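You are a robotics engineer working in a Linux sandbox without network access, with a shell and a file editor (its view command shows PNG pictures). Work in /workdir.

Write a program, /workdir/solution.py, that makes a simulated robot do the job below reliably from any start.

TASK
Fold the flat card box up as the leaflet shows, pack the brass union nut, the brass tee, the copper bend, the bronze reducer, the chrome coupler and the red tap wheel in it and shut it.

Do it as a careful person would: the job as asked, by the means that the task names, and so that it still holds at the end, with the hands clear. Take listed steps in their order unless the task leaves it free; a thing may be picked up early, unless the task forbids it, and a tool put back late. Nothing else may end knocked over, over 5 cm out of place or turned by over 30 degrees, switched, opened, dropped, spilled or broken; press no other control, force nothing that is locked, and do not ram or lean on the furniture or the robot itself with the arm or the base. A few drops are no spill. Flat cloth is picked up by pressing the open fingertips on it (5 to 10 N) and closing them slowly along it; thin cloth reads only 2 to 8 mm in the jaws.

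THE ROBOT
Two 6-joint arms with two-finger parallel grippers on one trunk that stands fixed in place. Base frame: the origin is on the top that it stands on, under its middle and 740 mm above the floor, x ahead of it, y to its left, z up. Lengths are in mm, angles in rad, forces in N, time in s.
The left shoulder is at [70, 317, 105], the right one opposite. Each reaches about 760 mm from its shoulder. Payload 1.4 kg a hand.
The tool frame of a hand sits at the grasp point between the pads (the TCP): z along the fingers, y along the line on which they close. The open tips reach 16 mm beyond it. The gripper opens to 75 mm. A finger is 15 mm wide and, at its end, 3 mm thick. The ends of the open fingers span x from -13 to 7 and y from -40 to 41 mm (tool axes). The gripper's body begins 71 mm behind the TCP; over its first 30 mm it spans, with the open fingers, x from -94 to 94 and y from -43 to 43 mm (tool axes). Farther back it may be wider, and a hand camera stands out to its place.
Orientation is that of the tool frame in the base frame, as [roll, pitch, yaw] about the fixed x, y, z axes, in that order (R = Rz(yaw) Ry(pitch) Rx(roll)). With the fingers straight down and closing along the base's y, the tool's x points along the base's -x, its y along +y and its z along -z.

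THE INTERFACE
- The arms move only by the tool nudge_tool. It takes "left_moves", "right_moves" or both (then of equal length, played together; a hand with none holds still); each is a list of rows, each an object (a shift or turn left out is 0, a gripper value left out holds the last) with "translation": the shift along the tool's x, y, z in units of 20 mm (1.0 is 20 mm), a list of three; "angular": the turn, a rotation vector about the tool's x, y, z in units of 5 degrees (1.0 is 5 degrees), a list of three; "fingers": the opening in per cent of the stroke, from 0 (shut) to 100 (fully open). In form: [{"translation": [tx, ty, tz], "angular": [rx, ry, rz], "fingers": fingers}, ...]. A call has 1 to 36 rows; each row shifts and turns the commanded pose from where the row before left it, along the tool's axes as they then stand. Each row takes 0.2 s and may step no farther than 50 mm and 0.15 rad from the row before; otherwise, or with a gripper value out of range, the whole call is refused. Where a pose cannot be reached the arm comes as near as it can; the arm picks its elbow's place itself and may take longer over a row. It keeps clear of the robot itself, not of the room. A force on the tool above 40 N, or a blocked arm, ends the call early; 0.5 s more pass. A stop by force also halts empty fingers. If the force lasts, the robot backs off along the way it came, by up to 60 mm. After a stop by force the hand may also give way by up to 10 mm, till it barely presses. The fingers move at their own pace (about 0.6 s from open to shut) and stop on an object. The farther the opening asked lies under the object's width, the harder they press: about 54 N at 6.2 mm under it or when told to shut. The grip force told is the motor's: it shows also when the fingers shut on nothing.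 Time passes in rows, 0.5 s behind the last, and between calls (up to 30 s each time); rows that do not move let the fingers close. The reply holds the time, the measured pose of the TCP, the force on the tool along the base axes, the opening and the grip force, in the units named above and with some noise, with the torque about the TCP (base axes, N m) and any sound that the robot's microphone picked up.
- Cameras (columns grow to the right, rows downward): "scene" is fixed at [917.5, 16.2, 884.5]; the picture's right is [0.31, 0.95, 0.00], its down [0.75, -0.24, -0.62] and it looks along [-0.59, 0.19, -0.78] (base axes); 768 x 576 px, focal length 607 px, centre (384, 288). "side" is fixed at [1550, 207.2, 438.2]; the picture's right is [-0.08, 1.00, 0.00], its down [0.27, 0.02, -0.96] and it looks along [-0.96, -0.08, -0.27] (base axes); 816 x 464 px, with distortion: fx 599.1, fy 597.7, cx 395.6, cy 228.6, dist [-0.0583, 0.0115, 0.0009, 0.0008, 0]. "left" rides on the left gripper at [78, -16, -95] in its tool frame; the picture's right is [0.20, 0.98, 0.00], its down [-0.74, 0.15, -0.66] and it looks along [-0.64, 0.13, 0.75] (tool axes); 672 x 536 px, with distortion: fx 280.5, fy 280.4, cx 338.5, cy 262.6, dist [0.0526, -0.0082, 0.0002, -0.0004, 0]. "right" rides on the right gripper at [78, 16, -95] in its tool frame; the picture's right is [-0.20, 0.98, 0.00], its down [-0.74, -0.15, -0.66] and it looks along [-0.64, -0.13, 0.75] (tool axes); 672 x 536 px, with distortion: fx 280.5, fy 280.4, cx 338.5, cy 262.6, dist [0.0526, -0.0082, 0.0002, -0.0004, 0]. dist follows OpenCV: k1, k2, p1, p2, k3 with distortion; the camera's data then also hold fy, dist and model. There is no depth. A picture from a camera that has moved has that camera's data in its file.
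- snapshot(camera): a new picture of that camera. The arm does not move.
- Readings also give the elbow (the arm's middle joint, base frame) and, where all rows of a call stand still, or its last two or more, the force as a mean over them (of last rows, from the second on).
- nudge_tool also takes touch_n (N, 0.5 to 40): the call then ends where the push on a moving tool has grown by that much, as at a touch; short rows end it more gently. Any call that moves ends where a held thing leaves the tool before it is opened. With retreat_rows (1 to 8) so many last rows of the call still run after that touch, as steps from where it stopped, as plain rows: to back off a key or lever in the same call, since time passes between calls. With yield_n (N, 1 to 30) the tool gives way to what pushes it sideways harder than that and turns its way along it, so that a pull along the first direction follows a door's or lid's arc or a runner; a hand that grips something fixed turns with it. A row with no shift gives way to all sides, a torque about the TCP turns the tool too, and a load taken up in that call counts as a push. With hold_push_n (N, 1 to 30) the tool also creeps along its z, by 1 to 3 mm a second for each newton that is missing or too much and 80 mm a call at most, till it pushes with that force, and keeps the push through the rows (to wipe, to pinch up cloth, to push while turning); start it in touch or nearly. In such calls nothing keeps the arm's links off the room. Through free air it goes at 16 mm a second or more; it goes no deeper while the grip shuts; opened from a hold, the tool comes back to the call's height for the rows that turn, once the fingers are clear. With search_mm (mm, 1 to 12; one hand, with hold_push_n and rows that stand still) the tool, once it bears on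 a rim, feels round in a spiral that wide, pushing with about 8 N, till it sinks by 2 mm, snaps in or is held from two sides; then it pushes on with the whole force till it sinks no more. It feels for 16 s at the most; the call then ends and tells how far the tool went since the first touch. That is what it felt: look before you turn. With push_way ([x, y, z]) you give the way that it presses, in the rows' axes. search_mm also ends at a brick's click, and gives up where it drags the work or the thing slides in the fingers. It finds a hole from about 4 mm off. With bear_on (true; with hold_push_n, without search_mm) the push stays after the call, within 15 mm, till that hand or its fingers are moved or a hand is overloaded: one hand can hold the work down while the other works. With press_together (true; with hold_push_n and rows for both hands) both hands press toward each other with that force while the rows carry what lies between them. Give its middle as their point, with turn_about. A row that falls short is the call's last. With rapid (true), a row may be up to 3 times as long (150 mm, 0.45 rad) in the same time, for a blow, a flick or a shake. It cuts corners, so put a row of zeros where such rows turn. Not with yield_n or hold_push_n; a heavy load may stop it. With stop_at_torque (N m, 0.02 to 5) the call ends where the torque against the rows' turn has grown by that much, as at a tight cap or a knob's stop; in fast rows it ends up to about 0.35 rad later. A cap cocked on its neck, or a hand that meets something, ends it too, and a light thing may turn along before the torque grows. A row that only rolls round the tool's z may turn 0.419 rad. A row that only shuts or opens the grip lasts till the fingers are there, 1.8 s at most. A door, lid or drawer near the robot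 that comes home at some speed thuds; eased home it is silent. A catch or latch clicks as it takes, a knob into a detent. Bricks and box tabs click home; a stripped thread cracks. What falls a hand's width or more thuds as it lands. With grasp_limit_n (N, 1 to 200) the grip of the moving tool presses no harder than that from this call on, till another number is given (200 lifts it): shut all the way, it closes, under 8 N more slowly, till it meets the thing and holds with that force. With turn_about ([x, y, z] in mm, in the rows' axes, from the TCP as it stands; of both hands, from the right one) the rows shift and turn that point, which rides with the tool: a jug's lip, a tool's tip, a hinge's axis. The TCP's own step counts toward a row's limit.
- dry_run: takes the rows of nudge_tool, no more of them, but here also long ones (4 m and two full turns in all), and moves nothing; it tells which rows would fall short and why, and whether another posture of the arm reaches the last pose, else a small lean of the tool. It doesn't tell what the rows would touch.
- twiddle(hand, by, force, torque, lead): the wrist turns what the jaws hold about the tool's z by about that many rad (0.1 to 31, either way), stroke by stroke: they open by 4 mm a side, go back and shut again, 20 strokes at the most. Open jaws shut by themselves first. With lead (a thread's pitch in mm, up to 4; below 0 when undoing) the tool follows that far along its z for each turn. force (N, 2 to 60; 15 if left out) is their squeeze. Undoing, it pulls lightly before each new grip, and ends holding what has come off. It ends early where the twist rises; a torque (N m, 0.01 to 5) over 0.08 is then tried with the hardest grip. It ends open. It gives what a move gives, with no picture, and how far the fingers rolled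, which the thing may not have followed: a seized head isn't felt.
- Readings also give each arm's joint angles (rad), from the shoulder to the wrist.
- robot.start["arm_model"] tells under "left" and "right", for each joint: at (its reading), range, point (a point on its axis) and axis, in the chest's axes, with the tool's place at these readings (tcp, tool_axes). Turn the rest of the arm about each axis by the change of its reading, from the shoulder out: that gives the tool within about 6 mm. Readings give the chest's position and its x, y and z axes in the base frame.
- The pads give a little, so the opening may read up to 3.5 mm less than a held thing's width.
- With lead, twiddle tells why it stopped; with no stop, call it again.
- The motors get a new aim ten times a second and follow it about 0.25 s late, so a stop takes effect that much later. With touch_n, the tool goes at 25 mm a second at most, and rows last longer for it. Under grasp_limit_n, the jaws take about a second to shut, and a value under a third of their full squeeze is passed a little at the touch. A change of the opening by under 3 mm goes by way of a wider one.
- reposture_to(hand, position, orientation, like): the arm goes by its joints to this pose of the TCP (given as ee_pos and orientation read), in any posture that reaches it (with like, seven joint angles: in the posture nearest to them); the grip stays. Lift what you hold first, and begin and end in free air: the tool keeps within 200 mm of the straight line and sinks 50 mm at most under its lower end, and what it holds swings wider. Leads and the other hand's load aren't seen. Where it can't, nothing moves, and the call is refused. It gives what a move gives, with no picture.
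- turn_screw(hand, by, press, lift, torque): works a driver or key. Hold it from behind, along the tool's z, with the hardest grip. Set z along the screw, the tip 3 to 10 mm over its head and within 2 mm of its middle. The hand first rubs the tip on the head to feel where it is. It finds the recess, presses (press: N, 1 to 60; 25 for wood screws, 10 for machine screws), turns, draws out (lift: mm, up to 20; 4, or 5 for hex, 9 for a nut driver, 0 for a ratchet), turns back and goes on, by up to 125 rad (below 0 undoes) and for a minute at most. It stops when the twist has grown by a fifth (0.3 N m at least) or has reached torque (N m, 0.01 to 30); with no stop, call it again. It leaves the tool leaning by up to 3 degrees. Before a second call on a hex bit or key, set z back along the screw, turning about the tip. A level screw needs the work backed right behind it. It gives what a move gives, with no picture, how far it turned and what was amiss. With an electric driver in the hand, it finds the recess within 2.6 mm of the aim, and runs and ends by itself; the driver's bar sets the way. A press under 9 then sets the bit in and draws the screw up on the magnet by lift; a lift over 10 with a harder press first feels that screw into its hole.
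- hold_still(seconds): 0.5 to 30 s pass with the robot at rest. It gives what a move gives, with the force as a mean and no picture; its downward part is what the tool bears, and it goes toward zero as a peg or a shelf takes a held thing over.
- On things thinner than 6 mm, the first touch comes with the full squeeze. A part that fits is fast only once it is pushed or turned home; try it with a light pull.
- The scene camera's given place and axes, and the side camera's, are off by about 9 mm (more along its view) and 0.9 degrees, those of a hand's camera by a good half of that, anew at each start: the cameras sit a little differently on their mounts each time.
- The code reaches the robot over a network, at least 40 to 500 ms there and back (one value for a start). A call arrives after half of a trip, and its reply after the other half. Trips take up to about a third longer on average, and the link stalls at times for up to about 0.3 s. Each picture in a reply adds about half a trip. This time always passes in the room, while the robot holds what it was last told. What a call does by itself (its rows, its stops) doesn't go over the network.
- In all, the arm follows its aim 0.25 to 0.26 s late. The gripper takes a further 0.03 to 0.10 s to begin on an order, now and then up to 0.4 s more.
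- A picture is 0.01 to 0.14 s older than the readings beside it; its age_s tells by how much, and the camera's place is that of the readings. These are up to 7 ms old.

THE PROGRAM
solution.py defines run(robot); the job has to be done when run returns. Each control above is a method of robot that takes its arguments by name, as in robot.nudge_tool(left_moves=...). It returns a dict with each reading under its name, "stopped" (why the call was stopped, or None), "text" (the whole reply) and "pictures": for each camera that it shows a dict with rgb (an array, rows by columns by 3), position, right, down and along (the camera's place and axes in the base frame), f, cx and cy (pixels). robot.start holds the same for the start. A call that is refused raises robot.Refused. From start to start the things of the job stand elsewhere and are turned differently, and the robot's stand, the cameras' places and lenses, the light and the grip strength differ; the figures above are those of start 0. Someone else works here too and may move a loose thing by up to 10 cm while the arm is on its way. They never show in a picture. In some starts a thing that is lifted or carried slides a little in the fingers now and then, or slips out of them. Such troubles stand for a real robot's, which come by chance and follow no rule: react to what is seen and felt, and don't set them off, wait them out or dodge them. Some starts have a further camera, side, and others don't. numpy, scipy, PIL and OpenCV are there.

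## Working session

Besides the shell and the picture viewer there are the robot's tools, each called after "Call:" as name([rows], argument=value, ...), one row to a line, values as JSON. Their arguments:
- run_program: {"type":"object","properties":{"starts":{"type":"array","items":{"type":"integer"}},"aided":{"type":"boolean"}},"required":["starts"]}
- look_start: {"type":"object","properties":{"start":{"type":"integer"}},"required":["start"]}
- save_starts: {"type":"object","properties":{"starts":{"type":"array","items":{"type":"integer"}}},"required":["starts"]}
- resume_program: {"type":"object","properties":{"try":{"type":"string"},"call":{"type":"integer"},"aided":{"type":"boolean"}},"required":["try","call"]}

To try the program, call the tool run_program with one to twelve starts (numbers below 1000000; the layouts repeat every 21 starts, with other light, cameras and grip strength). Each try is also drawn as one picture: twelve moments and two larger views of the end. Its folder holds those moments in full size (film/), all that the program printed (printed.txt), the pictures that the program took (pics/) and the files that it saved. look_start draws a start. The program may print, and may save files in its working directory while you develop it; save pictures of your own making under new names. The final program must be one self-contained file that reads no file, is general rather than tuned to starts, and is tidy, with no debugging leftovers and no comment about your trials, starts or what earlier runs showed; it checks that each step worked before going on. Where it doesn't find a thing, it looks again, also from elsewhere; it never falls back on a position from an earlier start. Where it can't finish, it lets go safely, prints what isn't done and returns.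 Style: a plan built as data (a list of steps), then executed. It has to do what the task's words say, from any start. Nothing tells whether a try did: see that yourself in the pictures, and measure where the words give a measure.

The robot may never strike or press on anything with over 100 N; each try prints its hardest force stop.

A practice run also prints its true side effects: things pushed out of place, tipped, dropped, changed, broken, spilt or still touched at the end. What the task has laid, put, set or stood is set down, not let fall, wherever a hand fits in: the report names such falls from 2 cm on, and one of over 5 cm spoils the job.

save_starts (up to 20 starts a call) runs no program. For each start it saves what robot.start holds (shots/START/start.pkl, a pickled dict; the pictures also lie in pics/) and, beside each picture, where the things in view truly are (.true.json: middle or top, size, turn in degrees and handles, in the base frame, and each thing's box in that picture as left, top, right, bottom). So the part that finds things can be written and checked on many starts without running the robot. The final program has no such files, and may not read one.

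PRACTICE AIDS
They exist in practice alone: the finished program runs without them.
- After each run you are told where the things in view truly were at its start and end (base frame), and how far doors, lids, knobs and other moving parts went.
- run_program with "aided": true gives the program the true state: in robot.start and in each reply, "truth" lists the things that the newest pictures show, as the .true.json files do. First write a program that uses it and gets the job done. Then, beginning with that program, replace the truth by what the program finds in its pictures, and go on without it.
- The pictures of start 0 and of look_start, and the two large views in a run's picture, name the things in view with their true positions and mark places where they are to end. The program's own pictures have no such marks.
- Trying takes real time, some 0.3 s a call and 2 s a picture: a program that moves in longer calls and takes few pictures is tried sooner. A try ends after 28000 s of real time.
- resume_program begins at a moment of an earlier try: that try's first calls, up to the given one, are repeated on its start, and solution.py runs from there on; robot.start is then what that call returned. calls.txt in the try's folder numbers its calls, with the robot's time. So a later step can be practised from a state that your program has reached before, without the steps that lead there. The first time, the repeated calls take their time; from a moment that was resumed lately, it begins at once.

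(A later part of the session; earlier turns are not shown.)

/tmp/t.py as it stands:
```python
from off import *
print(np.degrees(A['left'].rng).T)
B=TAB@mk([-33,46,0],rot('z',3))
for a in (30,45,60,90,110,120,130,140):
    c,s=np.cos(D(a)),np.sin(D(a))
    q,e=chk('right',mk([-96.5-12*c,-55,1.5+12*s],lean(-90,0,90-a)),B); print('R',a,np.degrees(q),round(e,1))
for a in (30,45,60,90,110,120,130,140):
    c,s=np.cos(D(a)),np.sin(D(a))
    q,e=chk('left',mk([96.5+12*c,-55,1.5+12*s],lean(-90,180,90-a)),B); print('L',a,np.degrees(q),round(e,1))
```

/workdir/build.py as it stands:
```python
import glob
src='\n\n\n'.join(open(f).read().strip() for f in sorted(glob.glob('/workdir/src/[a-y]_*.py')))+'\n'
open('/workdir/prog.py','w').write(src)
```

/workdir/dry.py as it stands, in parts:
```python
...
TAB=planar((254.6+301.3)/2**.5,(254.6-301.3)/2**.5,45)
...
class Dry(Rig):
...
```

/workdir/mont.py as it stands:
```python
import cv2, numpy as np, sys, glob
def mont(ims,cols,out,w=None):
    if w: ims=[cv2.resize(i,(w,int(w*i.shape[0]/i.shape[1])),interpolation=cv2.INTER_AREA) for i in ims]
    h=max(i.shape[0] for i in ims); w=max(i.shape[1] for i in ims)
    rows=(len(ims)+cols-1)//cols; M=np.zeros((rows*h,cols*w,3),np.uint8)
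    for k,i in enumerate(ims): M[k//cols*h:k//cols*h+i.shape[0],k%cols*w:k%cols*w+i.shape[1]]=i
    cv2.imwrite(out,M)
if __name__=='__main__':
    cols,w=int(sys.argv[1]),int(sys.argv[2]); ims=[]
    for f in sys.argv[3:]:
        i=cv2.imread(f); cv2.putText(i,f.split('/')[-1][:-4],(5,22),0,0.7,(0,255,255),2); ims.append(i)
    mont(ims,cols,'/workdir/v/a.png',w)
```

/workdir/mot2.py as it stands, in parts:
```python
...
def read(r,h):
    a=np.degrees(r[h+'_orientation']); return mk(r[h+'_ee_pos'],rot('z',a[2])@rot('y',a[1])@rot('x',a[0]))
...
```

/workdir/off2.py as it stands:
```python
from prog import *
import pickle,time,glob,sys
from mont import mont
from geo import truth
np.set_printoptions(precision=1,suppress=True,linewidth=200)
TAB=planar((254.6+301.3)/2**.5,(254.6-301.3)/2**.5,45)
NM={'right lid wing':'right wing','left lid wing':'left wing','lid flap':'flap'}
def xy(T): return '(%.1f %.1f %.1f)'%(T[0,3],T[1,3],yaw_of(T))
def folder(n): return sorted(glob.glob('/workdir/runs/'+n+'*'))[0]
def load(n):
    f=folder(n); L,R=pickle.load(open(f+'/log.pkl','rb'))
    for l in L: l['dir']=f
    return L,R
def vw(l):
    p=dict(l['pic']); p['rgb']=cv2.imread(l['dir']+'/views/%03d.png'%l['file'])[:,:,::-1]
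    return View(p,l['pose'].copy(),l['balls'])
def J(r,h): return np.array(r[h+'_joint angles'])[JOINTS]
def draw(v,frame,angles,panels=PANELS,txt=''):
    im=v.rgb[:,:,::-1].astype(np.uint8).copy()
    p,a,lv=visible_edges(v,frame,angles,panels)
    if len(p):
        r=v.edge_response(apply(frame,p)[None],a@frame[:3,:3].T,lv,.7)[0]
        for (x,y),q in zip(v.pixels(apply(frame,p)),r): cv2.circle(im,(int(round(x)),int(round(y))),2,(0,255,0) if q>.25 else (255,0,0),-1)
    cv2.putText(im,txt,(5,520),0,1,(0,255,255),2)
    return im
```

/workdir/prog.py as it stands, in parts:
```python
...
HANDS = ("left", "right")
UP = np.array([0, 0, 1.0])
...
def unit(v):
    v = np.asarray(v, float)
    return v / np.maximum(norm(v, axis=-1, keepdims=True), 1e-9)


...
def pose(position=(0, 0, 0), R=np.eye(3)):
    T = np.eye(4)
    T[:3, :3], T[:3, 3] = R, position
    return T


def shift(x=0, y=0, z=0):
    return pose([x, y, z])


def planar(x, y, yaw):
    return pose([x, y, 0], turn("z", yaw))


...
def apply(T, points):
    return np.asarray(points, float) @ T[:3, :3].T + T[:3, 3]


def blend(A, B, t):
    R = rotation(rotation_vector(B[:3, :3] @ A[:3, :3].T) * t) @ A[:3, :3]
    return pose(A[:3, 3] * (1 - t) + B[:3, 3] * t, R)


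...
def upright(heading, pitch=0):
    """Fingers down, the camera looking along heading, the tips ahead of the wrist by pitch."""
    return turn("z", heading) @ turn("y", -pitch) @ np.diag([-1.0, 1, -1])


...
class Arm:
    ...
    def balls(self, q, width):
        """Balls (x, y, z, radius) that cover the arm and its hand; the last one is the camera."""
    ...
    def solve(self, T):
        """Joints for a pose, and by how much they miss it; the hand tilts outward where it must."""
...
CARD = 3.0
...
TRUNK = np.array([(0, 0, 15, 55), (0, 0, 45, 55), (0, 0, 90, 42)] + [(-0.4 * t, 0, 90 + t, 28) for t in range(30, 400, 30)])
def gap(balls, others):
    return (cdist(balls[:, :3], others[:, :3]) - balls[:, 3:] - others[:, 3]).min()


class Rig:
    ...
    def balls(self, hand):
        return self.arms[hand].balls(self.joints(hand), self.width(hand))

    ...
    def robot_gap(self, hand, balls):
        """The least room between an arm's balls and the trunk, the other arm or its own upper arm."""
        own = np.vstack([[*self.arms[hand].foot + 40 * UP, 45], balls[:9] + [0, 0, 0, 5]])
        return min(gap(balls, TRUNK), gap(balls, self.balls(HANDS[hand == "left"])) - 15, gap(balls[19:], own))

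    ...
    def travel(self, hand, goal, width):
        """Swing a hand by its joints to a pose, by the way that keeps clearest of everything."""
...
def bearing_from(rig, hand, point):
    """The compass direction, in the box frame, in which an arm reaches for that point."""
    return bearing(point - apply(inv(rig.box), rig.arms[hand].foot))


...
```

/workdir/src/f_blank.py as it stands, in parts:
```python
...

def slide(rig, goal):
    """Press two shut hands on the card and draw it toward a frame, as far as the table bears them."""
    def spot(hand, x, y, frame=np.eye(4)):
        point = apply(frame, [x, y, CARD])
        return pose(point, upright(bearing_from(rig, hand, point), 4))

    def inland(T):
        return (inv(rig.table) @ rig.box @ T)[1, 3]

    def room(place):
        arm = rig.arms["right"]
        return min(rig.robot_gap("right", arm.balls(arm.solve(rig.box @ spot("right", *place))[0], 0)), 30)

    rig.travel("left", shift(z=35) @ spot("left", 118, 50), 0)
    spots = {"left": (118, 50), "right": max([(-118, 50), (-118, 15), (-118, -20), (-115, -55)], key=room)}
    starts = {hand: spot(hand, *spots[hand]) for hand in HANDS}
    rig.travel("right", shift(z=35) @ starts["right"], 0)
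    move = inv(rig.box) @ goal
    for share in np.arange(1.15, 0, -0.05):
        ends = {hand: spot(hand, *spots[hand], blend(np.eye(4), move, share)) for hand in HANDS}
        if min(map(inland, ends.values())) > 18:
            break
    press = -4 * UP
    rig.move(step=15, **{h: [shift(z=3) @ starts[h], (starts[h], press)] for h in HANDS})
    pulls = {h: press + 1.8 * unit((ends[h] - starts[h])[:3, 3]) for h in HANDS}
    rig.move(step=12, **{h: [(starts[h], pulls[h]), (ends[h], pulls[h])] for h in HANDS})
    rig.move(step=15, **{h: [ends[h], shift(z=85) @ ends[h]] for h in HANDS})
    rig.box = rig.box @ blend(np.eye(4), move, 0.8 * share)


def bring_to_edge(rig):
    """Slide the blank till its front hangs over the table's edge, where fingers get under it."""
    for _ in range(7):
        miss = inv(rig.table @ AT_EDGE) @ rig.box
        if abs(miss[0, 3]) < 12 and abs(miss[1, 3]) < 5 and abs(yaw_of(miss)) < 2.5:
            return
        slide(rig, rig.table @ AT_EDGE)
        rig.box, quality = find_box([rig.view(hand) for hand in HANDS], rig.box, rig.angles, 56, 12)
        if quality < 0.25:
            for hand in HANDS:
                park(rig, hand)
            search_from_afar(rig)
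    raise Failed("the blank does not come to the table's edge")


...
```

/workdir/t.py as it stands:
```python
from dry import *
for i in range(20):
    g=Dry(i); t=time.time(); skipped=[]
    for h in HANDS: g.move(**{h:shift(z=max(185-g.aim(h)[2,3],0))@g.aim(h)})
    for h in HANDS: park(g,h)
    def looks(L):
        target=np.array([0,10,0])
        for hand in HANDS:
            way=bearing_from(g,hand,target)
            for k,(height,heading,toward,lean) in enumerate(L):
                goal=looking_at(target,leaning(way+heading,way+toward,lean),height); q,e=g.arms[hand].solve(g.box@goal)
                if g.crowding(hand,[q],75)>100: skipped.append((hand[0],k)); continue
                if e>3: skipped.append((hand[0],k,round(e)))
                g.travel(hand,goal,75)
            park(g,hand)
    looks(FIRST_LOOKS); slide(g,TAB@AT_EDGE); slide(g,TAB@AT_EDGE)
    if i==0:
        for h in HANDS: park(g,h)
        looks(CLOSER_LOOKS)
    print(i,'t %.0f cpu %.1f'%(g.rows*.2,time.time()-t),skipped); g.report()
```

Call:
run_program(starts=[12], aided=true)

```text
start 12: the program ran to its end; ended at 127 s after 81 calls; force stops 0; side effects: none; picture: runs/045_start12/film.png
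truly, at the start (base frame, mm): flat card box middle [245.0, 79.0, 2.0], turned 12.0 degrees; brass union nut middle [471.0, 332.0, 12.0], turned -20.0 degrees; flat card box inside top [245.0, 81.0, 3.0], turned 12.0 degrees; brass tee middle [529.0, 310.0, 14.0], turned -20.0 degrees; copper bend middle [596.0, 287.0, 13.0], turned -20.0 degrees; bronze reducer middle [495.0, 398.0, 14.0], turned -20.0 degrees; chrome coupler middle [554.0, 377.0, 14.0], turned -20.0 degrees; red tap wheel middle [612.0, 356.0, 13.0], turned -20.0 degrees; pink t-shirt middle [312.0, 496.0, 31.0], its own corners (two of the hem, then the upper outer ends) [[379.0, 426.0, 2.0], [313.0, 468.0, 1.0], [385.0, 569.0, 1.0], [317.0, 393.0, 3.0]], the middle of its top edge [300.0, 590.0, 2.0], 18% lying open; flat card box inner wall middle [276.0, -61.0, 2.0], turned to 0.0 degrees (shut 90.0, open 0.0); flat card box wall top middle [271.0, -36.0, 2.0], turned to -0.0 degrees (shut 90.0, open 0.0); flat card box lid flap middle [190.0, 333.0, 2.0], turned to 0.0 degrees (shut 90.0, open 0.0); flat card box right front ear middle [382.0, 12.0, 2.0], turned to -0.0 degrees (shut 90.0, open 0.0); flat card box front wall middle [265.0, -11.0, 2.0], turned to -0.0 degrees (shut 90.0, open 0.0); flat card box left front ear middle [149.0, -39.0, 2.0], turned to -0.0 degrees (shut 90.0, open 0.0); flat card box right lid wing middle [313.0, 279.0, 2.0], turned to 0.0 degrees (shut 90.0, open 0.0)
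truly, at the end (base frame, mm): flat card box middle [328.0, -51.0, 2.0], turned 41.0 degrees; brass union nut middle [471.0, 332.0, 12.0], turned -20.0 degrees; flat card box inside top [326.0, -49.0, 3.0], turned 41.0 degrees; brass tee middle [529.0, 310.0, 14.0], turned -20.0 degrees; copper bend middle [596.0, 287.0, 13.0], turned -20.0 degrees; bronze reducer middle [495.0, 398.0, 14.0], turned -20.0 degrees; chrome coupler middle [554.0, 377.0, 14.0], turned -20.0 degrees; red tap wheel middle [612.0, 356.0, 13.0], turned -20.0 degrees; flat card box left side middle [238.0, -129.0, 2.0], turned to -0.0 degrees (shut 90.0, open 0.0); flat card box right back ear middle [357.0, 96.0, 2.0], turned to 0.2 degrees (shut 90.0, open 0.0); flat card box right side middle [417.0, 28.0, 2.0], turned to -0.0 degrees (shut 90.0, open 0.0); flat card box left front ear middle [300.0, -200.0, 2.0], turned to 0.1 degrees (shut 90.0, open 0.0); flat card box left back ear middle [178.0, -60.0, 2.0], turned to 0.4 degrees (shut 90.0, open 0.0); flat card box back wall middle [267.0, 19.0, 2.0], turned to 0.0 degrees (shut 90.0, open 0.0); flat card box right lid wing middle [290.0, 157.0, 2.0], turned to 0.0 degrees (shut 90.0, open 0.0); flat card box front wall middle [388.0, -120.0, 2.0], turned to -0.1 degrees (shut 90.0, open 0.0)
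truly, parts that move: flat card box inner wall turns from 90 (shut) to 0 (open) degrees: 0 at the start, 0 to 0 on the way, -0 at the end; flat card box wall top turns from 90 (shut) to 0 (open) degrees: -0 at the start, -0 to -0 on the way, -0 at the end; flat card box lid flap turns from 90 (shut) to 0 (open) degrees: 0 at the start, 0 to 0 on the way, 0 at the end; flat card box right front ear turns from 90 (shut) to 0 (open) degrees: -0 at the start, -0 to 0.1 on the way, 0.1 at the end; flat card box front wall turns from 90 (shut) to 0 (open) degrees: -0 at the start, -0.1 to 0.1 on the way, -0.1 at the end; flat card box left front ear turns from 90 (shut) to 0 (open) degrees: -0 at the start, -0 to 0.1 on the way, 0.1 at the end; flat card box right lid wing turns from 90 (shut) to 0 (open) degrees: 0 at the start, 0 to 0 on the way, 0 at the end; flat card box right side turns from 90 (shut) to 0 (open) degrees: 0 at the start, 0 to 0 on the way, -0 at the end
STEP 0 find call 0 t 0 real 0
   view 0 s true (-25.5 183.9 -33.0) 
     search_box (-53.7 186.6 -32.4) q0.31 1.9s
   view 1 s true (-25.5 183.9 -33.0) 
     search_box (-53.7 186.6 -32.2) q0.31 1.9s
   view 2 l true (-25.5 183.9 -33.0) 
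   view 3 l true (-25.5 183.9 -33.0) 
   view 4 l true (-25.5 183.9 -33.0) 
   view 5 l true (-25.5 183.9 -33.0) 
   view 6 r true (-25.5 183.9 -33.0) 
   view 7 r true (-25.5 183.9 -33.0) 
   view 8 r true (-25.5 183.9 -33.0) 
   view 9 r true (-25.5 183.9 -33.0) 
     fit_arms (-30.9 185.2 -34.3) misses [0.7 0.6 0.6 1.  0.6 0.9 0.4 0.8] 0.4s
     find_table (-13.1 0.1 -1.6) 2.7s
STEP 1 edge call 32 t 51 real 65
   view 10 l true (-59.4 68.0 -15.0) 
   view 11 r true (-59.4 68.0 -15.0) 
     find_box (-55.8 69.9 -14.4) q0.43 0.3s
   view 12 l true (-59.4 41.1 -7.0) 
   view 13 r true (-59.4 41.1 -7.0) 
     find_box (-56.8 40.5 -6.9) q0.33 0.4s
   view 14 l true (-59.4 41.1 -7.0) 
   view 15 r true (-59.4 41.1 -7.0) 
     find_box (-56.4 42.7 -6.9) q0.40 0.3s
   view 16 l true (-59.4 41.1 -7.0) 
   view 17 r true (-59.4 41.1 -7.0) 
     find_box (-55.8 43.4 -7.1) q0.34 0.3s
   view 18 l true (-59.4 41.1 -7.0) 
   view 19 r true (-59.4 41.1 -7.0) 
     find_box (-56.6 42.9 -6.9) q0.41 0.3s
   view 20 l true (-58.7 36.1 -5.0) 
   view 21 r true (-58.7 36.1 -5.0) 
     find_box (-56.6 37.0 -4.5) q0.38 0.4s
   view 22 l true (-58.7 33.3 -4.0) 
   view 23 r true (-58.7 33.3 -4.0) 
     find_box (-56.1 32.8 -3.6) q0.32 0.4s
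Traceback (most recent call last):
  File "/workdir/dev.py", line 70, in steps
    action(rig,*args)
    ~~~~~~^^^^^^^^^^^
  File "/workdir/prog.py", line 882, in bring_to_edge
    raise Failed("the blank does not come to the table's edge")
prog.Failed: the blank does not come to the table's edge
```

```bash
cd /workdir; cat > t2.py <<'E'
from off2 import *
L,R=load(sys.argv[1]); lo,hi=int(sys.argv[2]),int(sys.argv[3])
for r in R:
    if lo<=r['call']<=hi: print(r['call'],r['step'],r['h'][0],'t%.0f'%r['t'],'aim',r['aim'][:3,3],'off',r['at'][:3,3]-r['aim'][:3,3],'push',r['push'],'F',-r['F'],'w%.1f'%r['w'])
E
cp t2.py res.py; python3 res.py 045 33 62
```

```text
33 1 l t57 aim [117.9  50.   37.9] off [-3.3  1.8 -1.9] push [0. 0. 0.] F [-0.9 -0.1 -1.1] w0.0
34 1 r t62 aim [-118.  -20.   38.] off [-3.9  1.1 -2.7] push [0. 0. 0.] F [-1.5 -0.2 -0.8] w0.0
35 1 l t64 aim [117.9  50.    2.9] off [-3.9  1.6 -0. ] push [ 0.  0. -4.] F [-2.4  0.1 -8.4] w0.0
35 1 r t64 aim [-118.  -20.    3.] off [-4.7 -0.7  0.7] push [ 0.  0. -4.] F [ -0.9  -1.6 -10.8] w0.0
36 1 l t68 aim [129.4 -37.    2.9] off [-1.5 -5.3 -0. ] push [ 0.2 -1.8 -4. ] F [-0.8 -1.3 -2.7] w0.0
36 1 r t68 aim [ -36.6 -218.8    3. ] off [2.4 6.1 0.7] push [ 0.7 -1.7 -4. ] F [ 0.7 -2.7 -3.7] w0.0
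37 1 l t71 aim [129.3 -37.   87.9] off [-1.2 -0.6  0.8] push [0. 0. 0.] F [ 2.6 -3.   1.3] w0.0
37 1 r t71 aim [ -36.6 -218.8   88. ] off [1.4 1.8 1. ] push [0. 0. 0.] F [ 0.2 -0.2  1.4] w0.0
40 1 l t73 aim [117.9  50.1  37.9] off [-1.4  1.  -1.6] push [0. 0. 0.] F [-2.2  3.5 -1.7] w0.0
41 1 r t74 aim [-118.  -20.   38.] off [-0.8  1.6 -3.7] push [0. 0. 0.] F [-0.8 -1.  -1.8] w0.0
42 1 l t76 aim [118.   50.    2.9] off [-2.2  1.5 -0.9] push [ 0.  0. -4.] F [-1.2  3.8 -9.9] w0.0
42 1 r t76 aim [-118.  -20.    3.] off [-3.4  0.6 -0.1] push [ 0.  0. -4.] F [-0.1 -0.2 -9.4] w0.0
43 1 l t78 aim [114.   40.5   2.9] off [-2.5 -2.7 -0.6] push [-0.7 -1.7 -4. ] F [ 0.6 -2.8 -1.3] w0.0
43 1 r t78 aim [-101.7  -78.1    3. ] off [-2.8  3.1  0. ] push [ 0.5 -1.7 -4. ] F [ 2.5 -2.2 -4.6] w0.0
44 1 l t81 aim [114.   40.5  87.9] off [-0.9 -0.4  0.9] push [0. 0. 0.] F [ 2.6 -4.3  2.4] w0.0
44 1 r t81 aim [-101.7  -78.1   88. ] off [0.3 1.2 0.9] push [0. 0. 0.] F [-0.8  0.6  1.8] w0.0
47 1 l t83 aim [118.   50.1  37.9] off [-0.7  1.7 -1.8] push [0. 0. 0.] F [-0.8  1.7  0.2] w0.0
48 1 r t84 aim [-115.  -55.   38.] off [-0.7  0.2 -1.4] push [0. 0. 0.] F [-0.4 -0.2 -0.9] w0.0
49 1 l t86 aim [118.   50.1   2.9] off [-1.8  2.2 -1.3] push [ 0.  0. -4.] F [ 0.6  1.  -7.7] w0.0
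49 1 r t86 aim [-115.  -55.    3.] off [-2.1  0.6  0.1] push [ 0.  0. -4.] F [ 0.7 -1.  -6.7] w0.0
50 1 l t87 aim [117.8  50.2   2.9] off [-3.   2.6 -1.2] push [-1.3  1.3 -4. ] F [-1.2  0.8 -6.5] w0.0
50 1 r t87 aim [-114.5  -56.3    3. ] off [-2.6  0.6  0.1] push [ 0.7 -1.7 -4. ] F [ 1.3 -2.6 -7.4] w0.0
51 1 l t90 aim [117.8  50.2  87.9] off [ 0.4 -0.4 -1.8] push [0. 0. 0.] F [ 1.9 -3.1  1.3] w0.0
51 1 r t90 aim [-114.5  -56.3   88. ] off [ 0.  -0.1  1.2] push [0. 0. 0.] F [ 0.9 -0.1  1.8] w0.0
54 1 l t92 aim [118.   50.1  37.9] off [ 0.6  0.1 -1.6] push [0. 0. 0.] F [-0.5  3.1 -1.7] w0.0
55 1 r t93 aim [-115.  -55.   38.] off [ 0.   1.5 -1.7] push [0. 0. 0.] F [-0.9  1.4 -0.5] w0.0
56 1 l t95 aim [118.   50.1   2.9] off [-0.5  1.6 -0.9] push [ 0.  0. -4.] F [-0.1 -1.2 -5.6] w0.0
56 1 r t95 aim [-115.  -55.    3.] off [-2.7  2.7 -0.1] push [ 0.  0. -4.] F [ 0.1  0.9 -8.6] w0.0
57 1 l t96 aim [117.8  50.1   2.9] off [-2.9  1.8 -0.6] push [-1.7  0.5 -4. ] F [-0.4  1.2 -7.4] w0.0
57 1 r t96 aim [-114.5  -56.4    3. ] off [-3.2  1.5 -0. ] push [ 0.6 -1.7 -4. ] F [ 0.6 -2.6 -7.2] w0.0
58 1 l t99 aim [117.8  50.1  87.9] off [ 0.7  0.8 -2.8] push [0. 0. 0.] F [ 1.8 -2.1  0.7] w0.0
58 1 r t99 aim [-114.5  -56.4   88. ] off [0.3 0.4 1.2] push [0. 0. 0.] F [1.  0.2 0.6] w0.0
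61 1 l t101 aim [118.   50.1  37.9] off [-0.9  0.5 -4.1] push [0. 0. 0.] F [-1.6  2.8 -1.1] w0.0
62 1 r t102 aim [-115.  -55.   38.] off [-1.2  0.7 -2.5] push [0. 0. 0.] F [ 0.6  0.5 -1.6] w0.0
```

```bash
cd /workdir; cat > t2.py <<'E'
from dry import *
g=Dry(12)
for P in [(-55,29,0),(-57,42,-7),(-56,70,-15),(-70,40,10),(-110,200,20),(-100,180,-30)]:
    g.box=TAB@planar(*P)
    def spot(hand,x,y,pitch=4):
        point=np.array([x,y,3.]); return pose(point,upright(bearing_from(g,hand,point),pitch))
    g.arms['left'].goal=g.arms['left'].solve(g.box@shift(z=35)@spot('left',118,50))[0]; o=[]
    for pl in [(-118,50),(-118,15),(-118,-20),(-115,-55),(-70,50),(-70,10)]:
        q,e=g.arms['right'].solve(g.box@spot('right',*pl)); b=g.arms['right'].balls(q,0); own = np.vstack([[*g.arms['right'].foot + 40 * UP, 45], b[:9] + [0, 0, 0, 5]])
        o.append('%3.0f %3.0f %3.0f e%.0f'%(gap(b,TRUNK),gap(b,g.balls('left'))-15,gap(b[19:],own),e))
    print(P,' | '.join(o))
E
python3 t2.py
```

```text
(-55, 29, 0) 136  27  80 e0 | 170  24  78 e0 | 194  30  81 e0 | 213  47  89 e0 | 152  -8 119 e0 | 179 -19 118 e0
(-57, 42, -7) 114  19  88 e0 | 144  27  80 e0 | 176  31  76 e0 | 199  40  78 e0 | 138 -10 124 e0 | 164 -12 118 e0
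(-56, 70, -15)  83  17 107 e0 | 106  21  91 e0 | 133  35  79 e0 | 165  38  71 e0 | 116 -24 135 e0 | 140  -0 123 e0
(-70, 40, 10) 138  19  59 e0 | 175  17  64 e0 | 199  25  74 e0 | 214  34  88 e0 | 150 -22 100 e0 | 177 -23 105 e0
(-110, 200, 20) -13  32  74 e0 |  27   9  64 e0 |  63  -5  59 e0 |  98 -26  62 e0 |   4 -16 111 e0 |  41 -36 103 e0
(-100, 180, -30)  -4  17 144 e0 | -15  48 124 e0 |  -9  61  98 e0 |  11  60  72 e0 |  28   9 151 e0 |  34   6 132 e0
```

```bash
cd /workdir; python3 - <<'E'
s=open('src/f_blank.py').read()
a=s.index('def slide(rig, goal):'); b=s.index('def bring_to_edge')
s=s[:a]+'''def slide(rig, goal):
    """Press two shut hands on the card and draw it toward a frame, as far as the table bears them."""
    move = inv(rig.box) @ goal

    def spot(hand, place, share=0):
        point = apply(blend(np.eye(4), move, share), [*place, CARD])
        return pose(point, upright(bearing_from(rig, hand, point), 4))

    def borne(hand, place):
        """The largest share of the move that leaves a hand over the table; the card lags behind the hands."""
        return max((share for share in np.arange(0.05, 1.3, 0.05)
                    if (inv(rig.table) @ rig.box @ spot(hand, place, share))[1, 3] > 15), default=0)

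    def merit(place):
        arm = rig.arms["right"]
        room = rig.robot_gap("right", arm.balls(arm.solve(rig.box @ spot("right", place))[0], 0))
        return min(room, 14) + 10 * borne("right", place)

    places = {"left": (118, 50)}
    rig.travel("left", shift(z=35) @ spot("left", places["left"]), 0)
    places["right"] = max([(-118, 50), (-118, 15), (-118, -20), (-115, -55)], key=merit)
    rig.travel("right", shift(z=35) @ spot("right", places["right"]), 0)
    share = min(borne(*item) for item in places.items())
    starts, ends = ({hand: spot(hand, places[hand], t) for hand in HANDS} for t in (0, share))
    press = -4 * UP
    pulls = {hand: press + 1.8 * unit((ends[hand] - starts[hand])[:3, 3]) for hand in HANDS}
    rig.move(step=15, **{h: [shift(z=3) @ starts[h], (starts[h], press)] for h in HANDS})
    rig.move(step=12, **{h: [(starts[h], pulls[h]), (ends[h], pulls[h])] for h in HANDS})
    rig.move(step=15, **{h: [ends[h], shift(z=85) @ ends[h]] for h in HANDS})
    rig.box = rig.box @ blend(np.eye(4), move, 0.7 * share)


'''+s[b:]
open('src/f_blank.py','w').write(s)
E
python3 build.py; python3 t.py 2>&1 | grep -E "other|pole|own|card|table" | head; sed -n 1,200p /dev/null; ls runs | tail -20
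```

```text
    15 travel r 16 {'other': 23}
    16 move l+r 5 {'pole': 13}
    17 move l+r 22 {'pole': 13}
027_start0
028_start0
029_start0
030_start0
031_start0
032_start0
033_start0
034_start0
035_start0
036_start0
037_start0
038_start0
039_start0
040_start0
041_start0
042_start0
043_start10
043_start12
044_start12
045_start12
```

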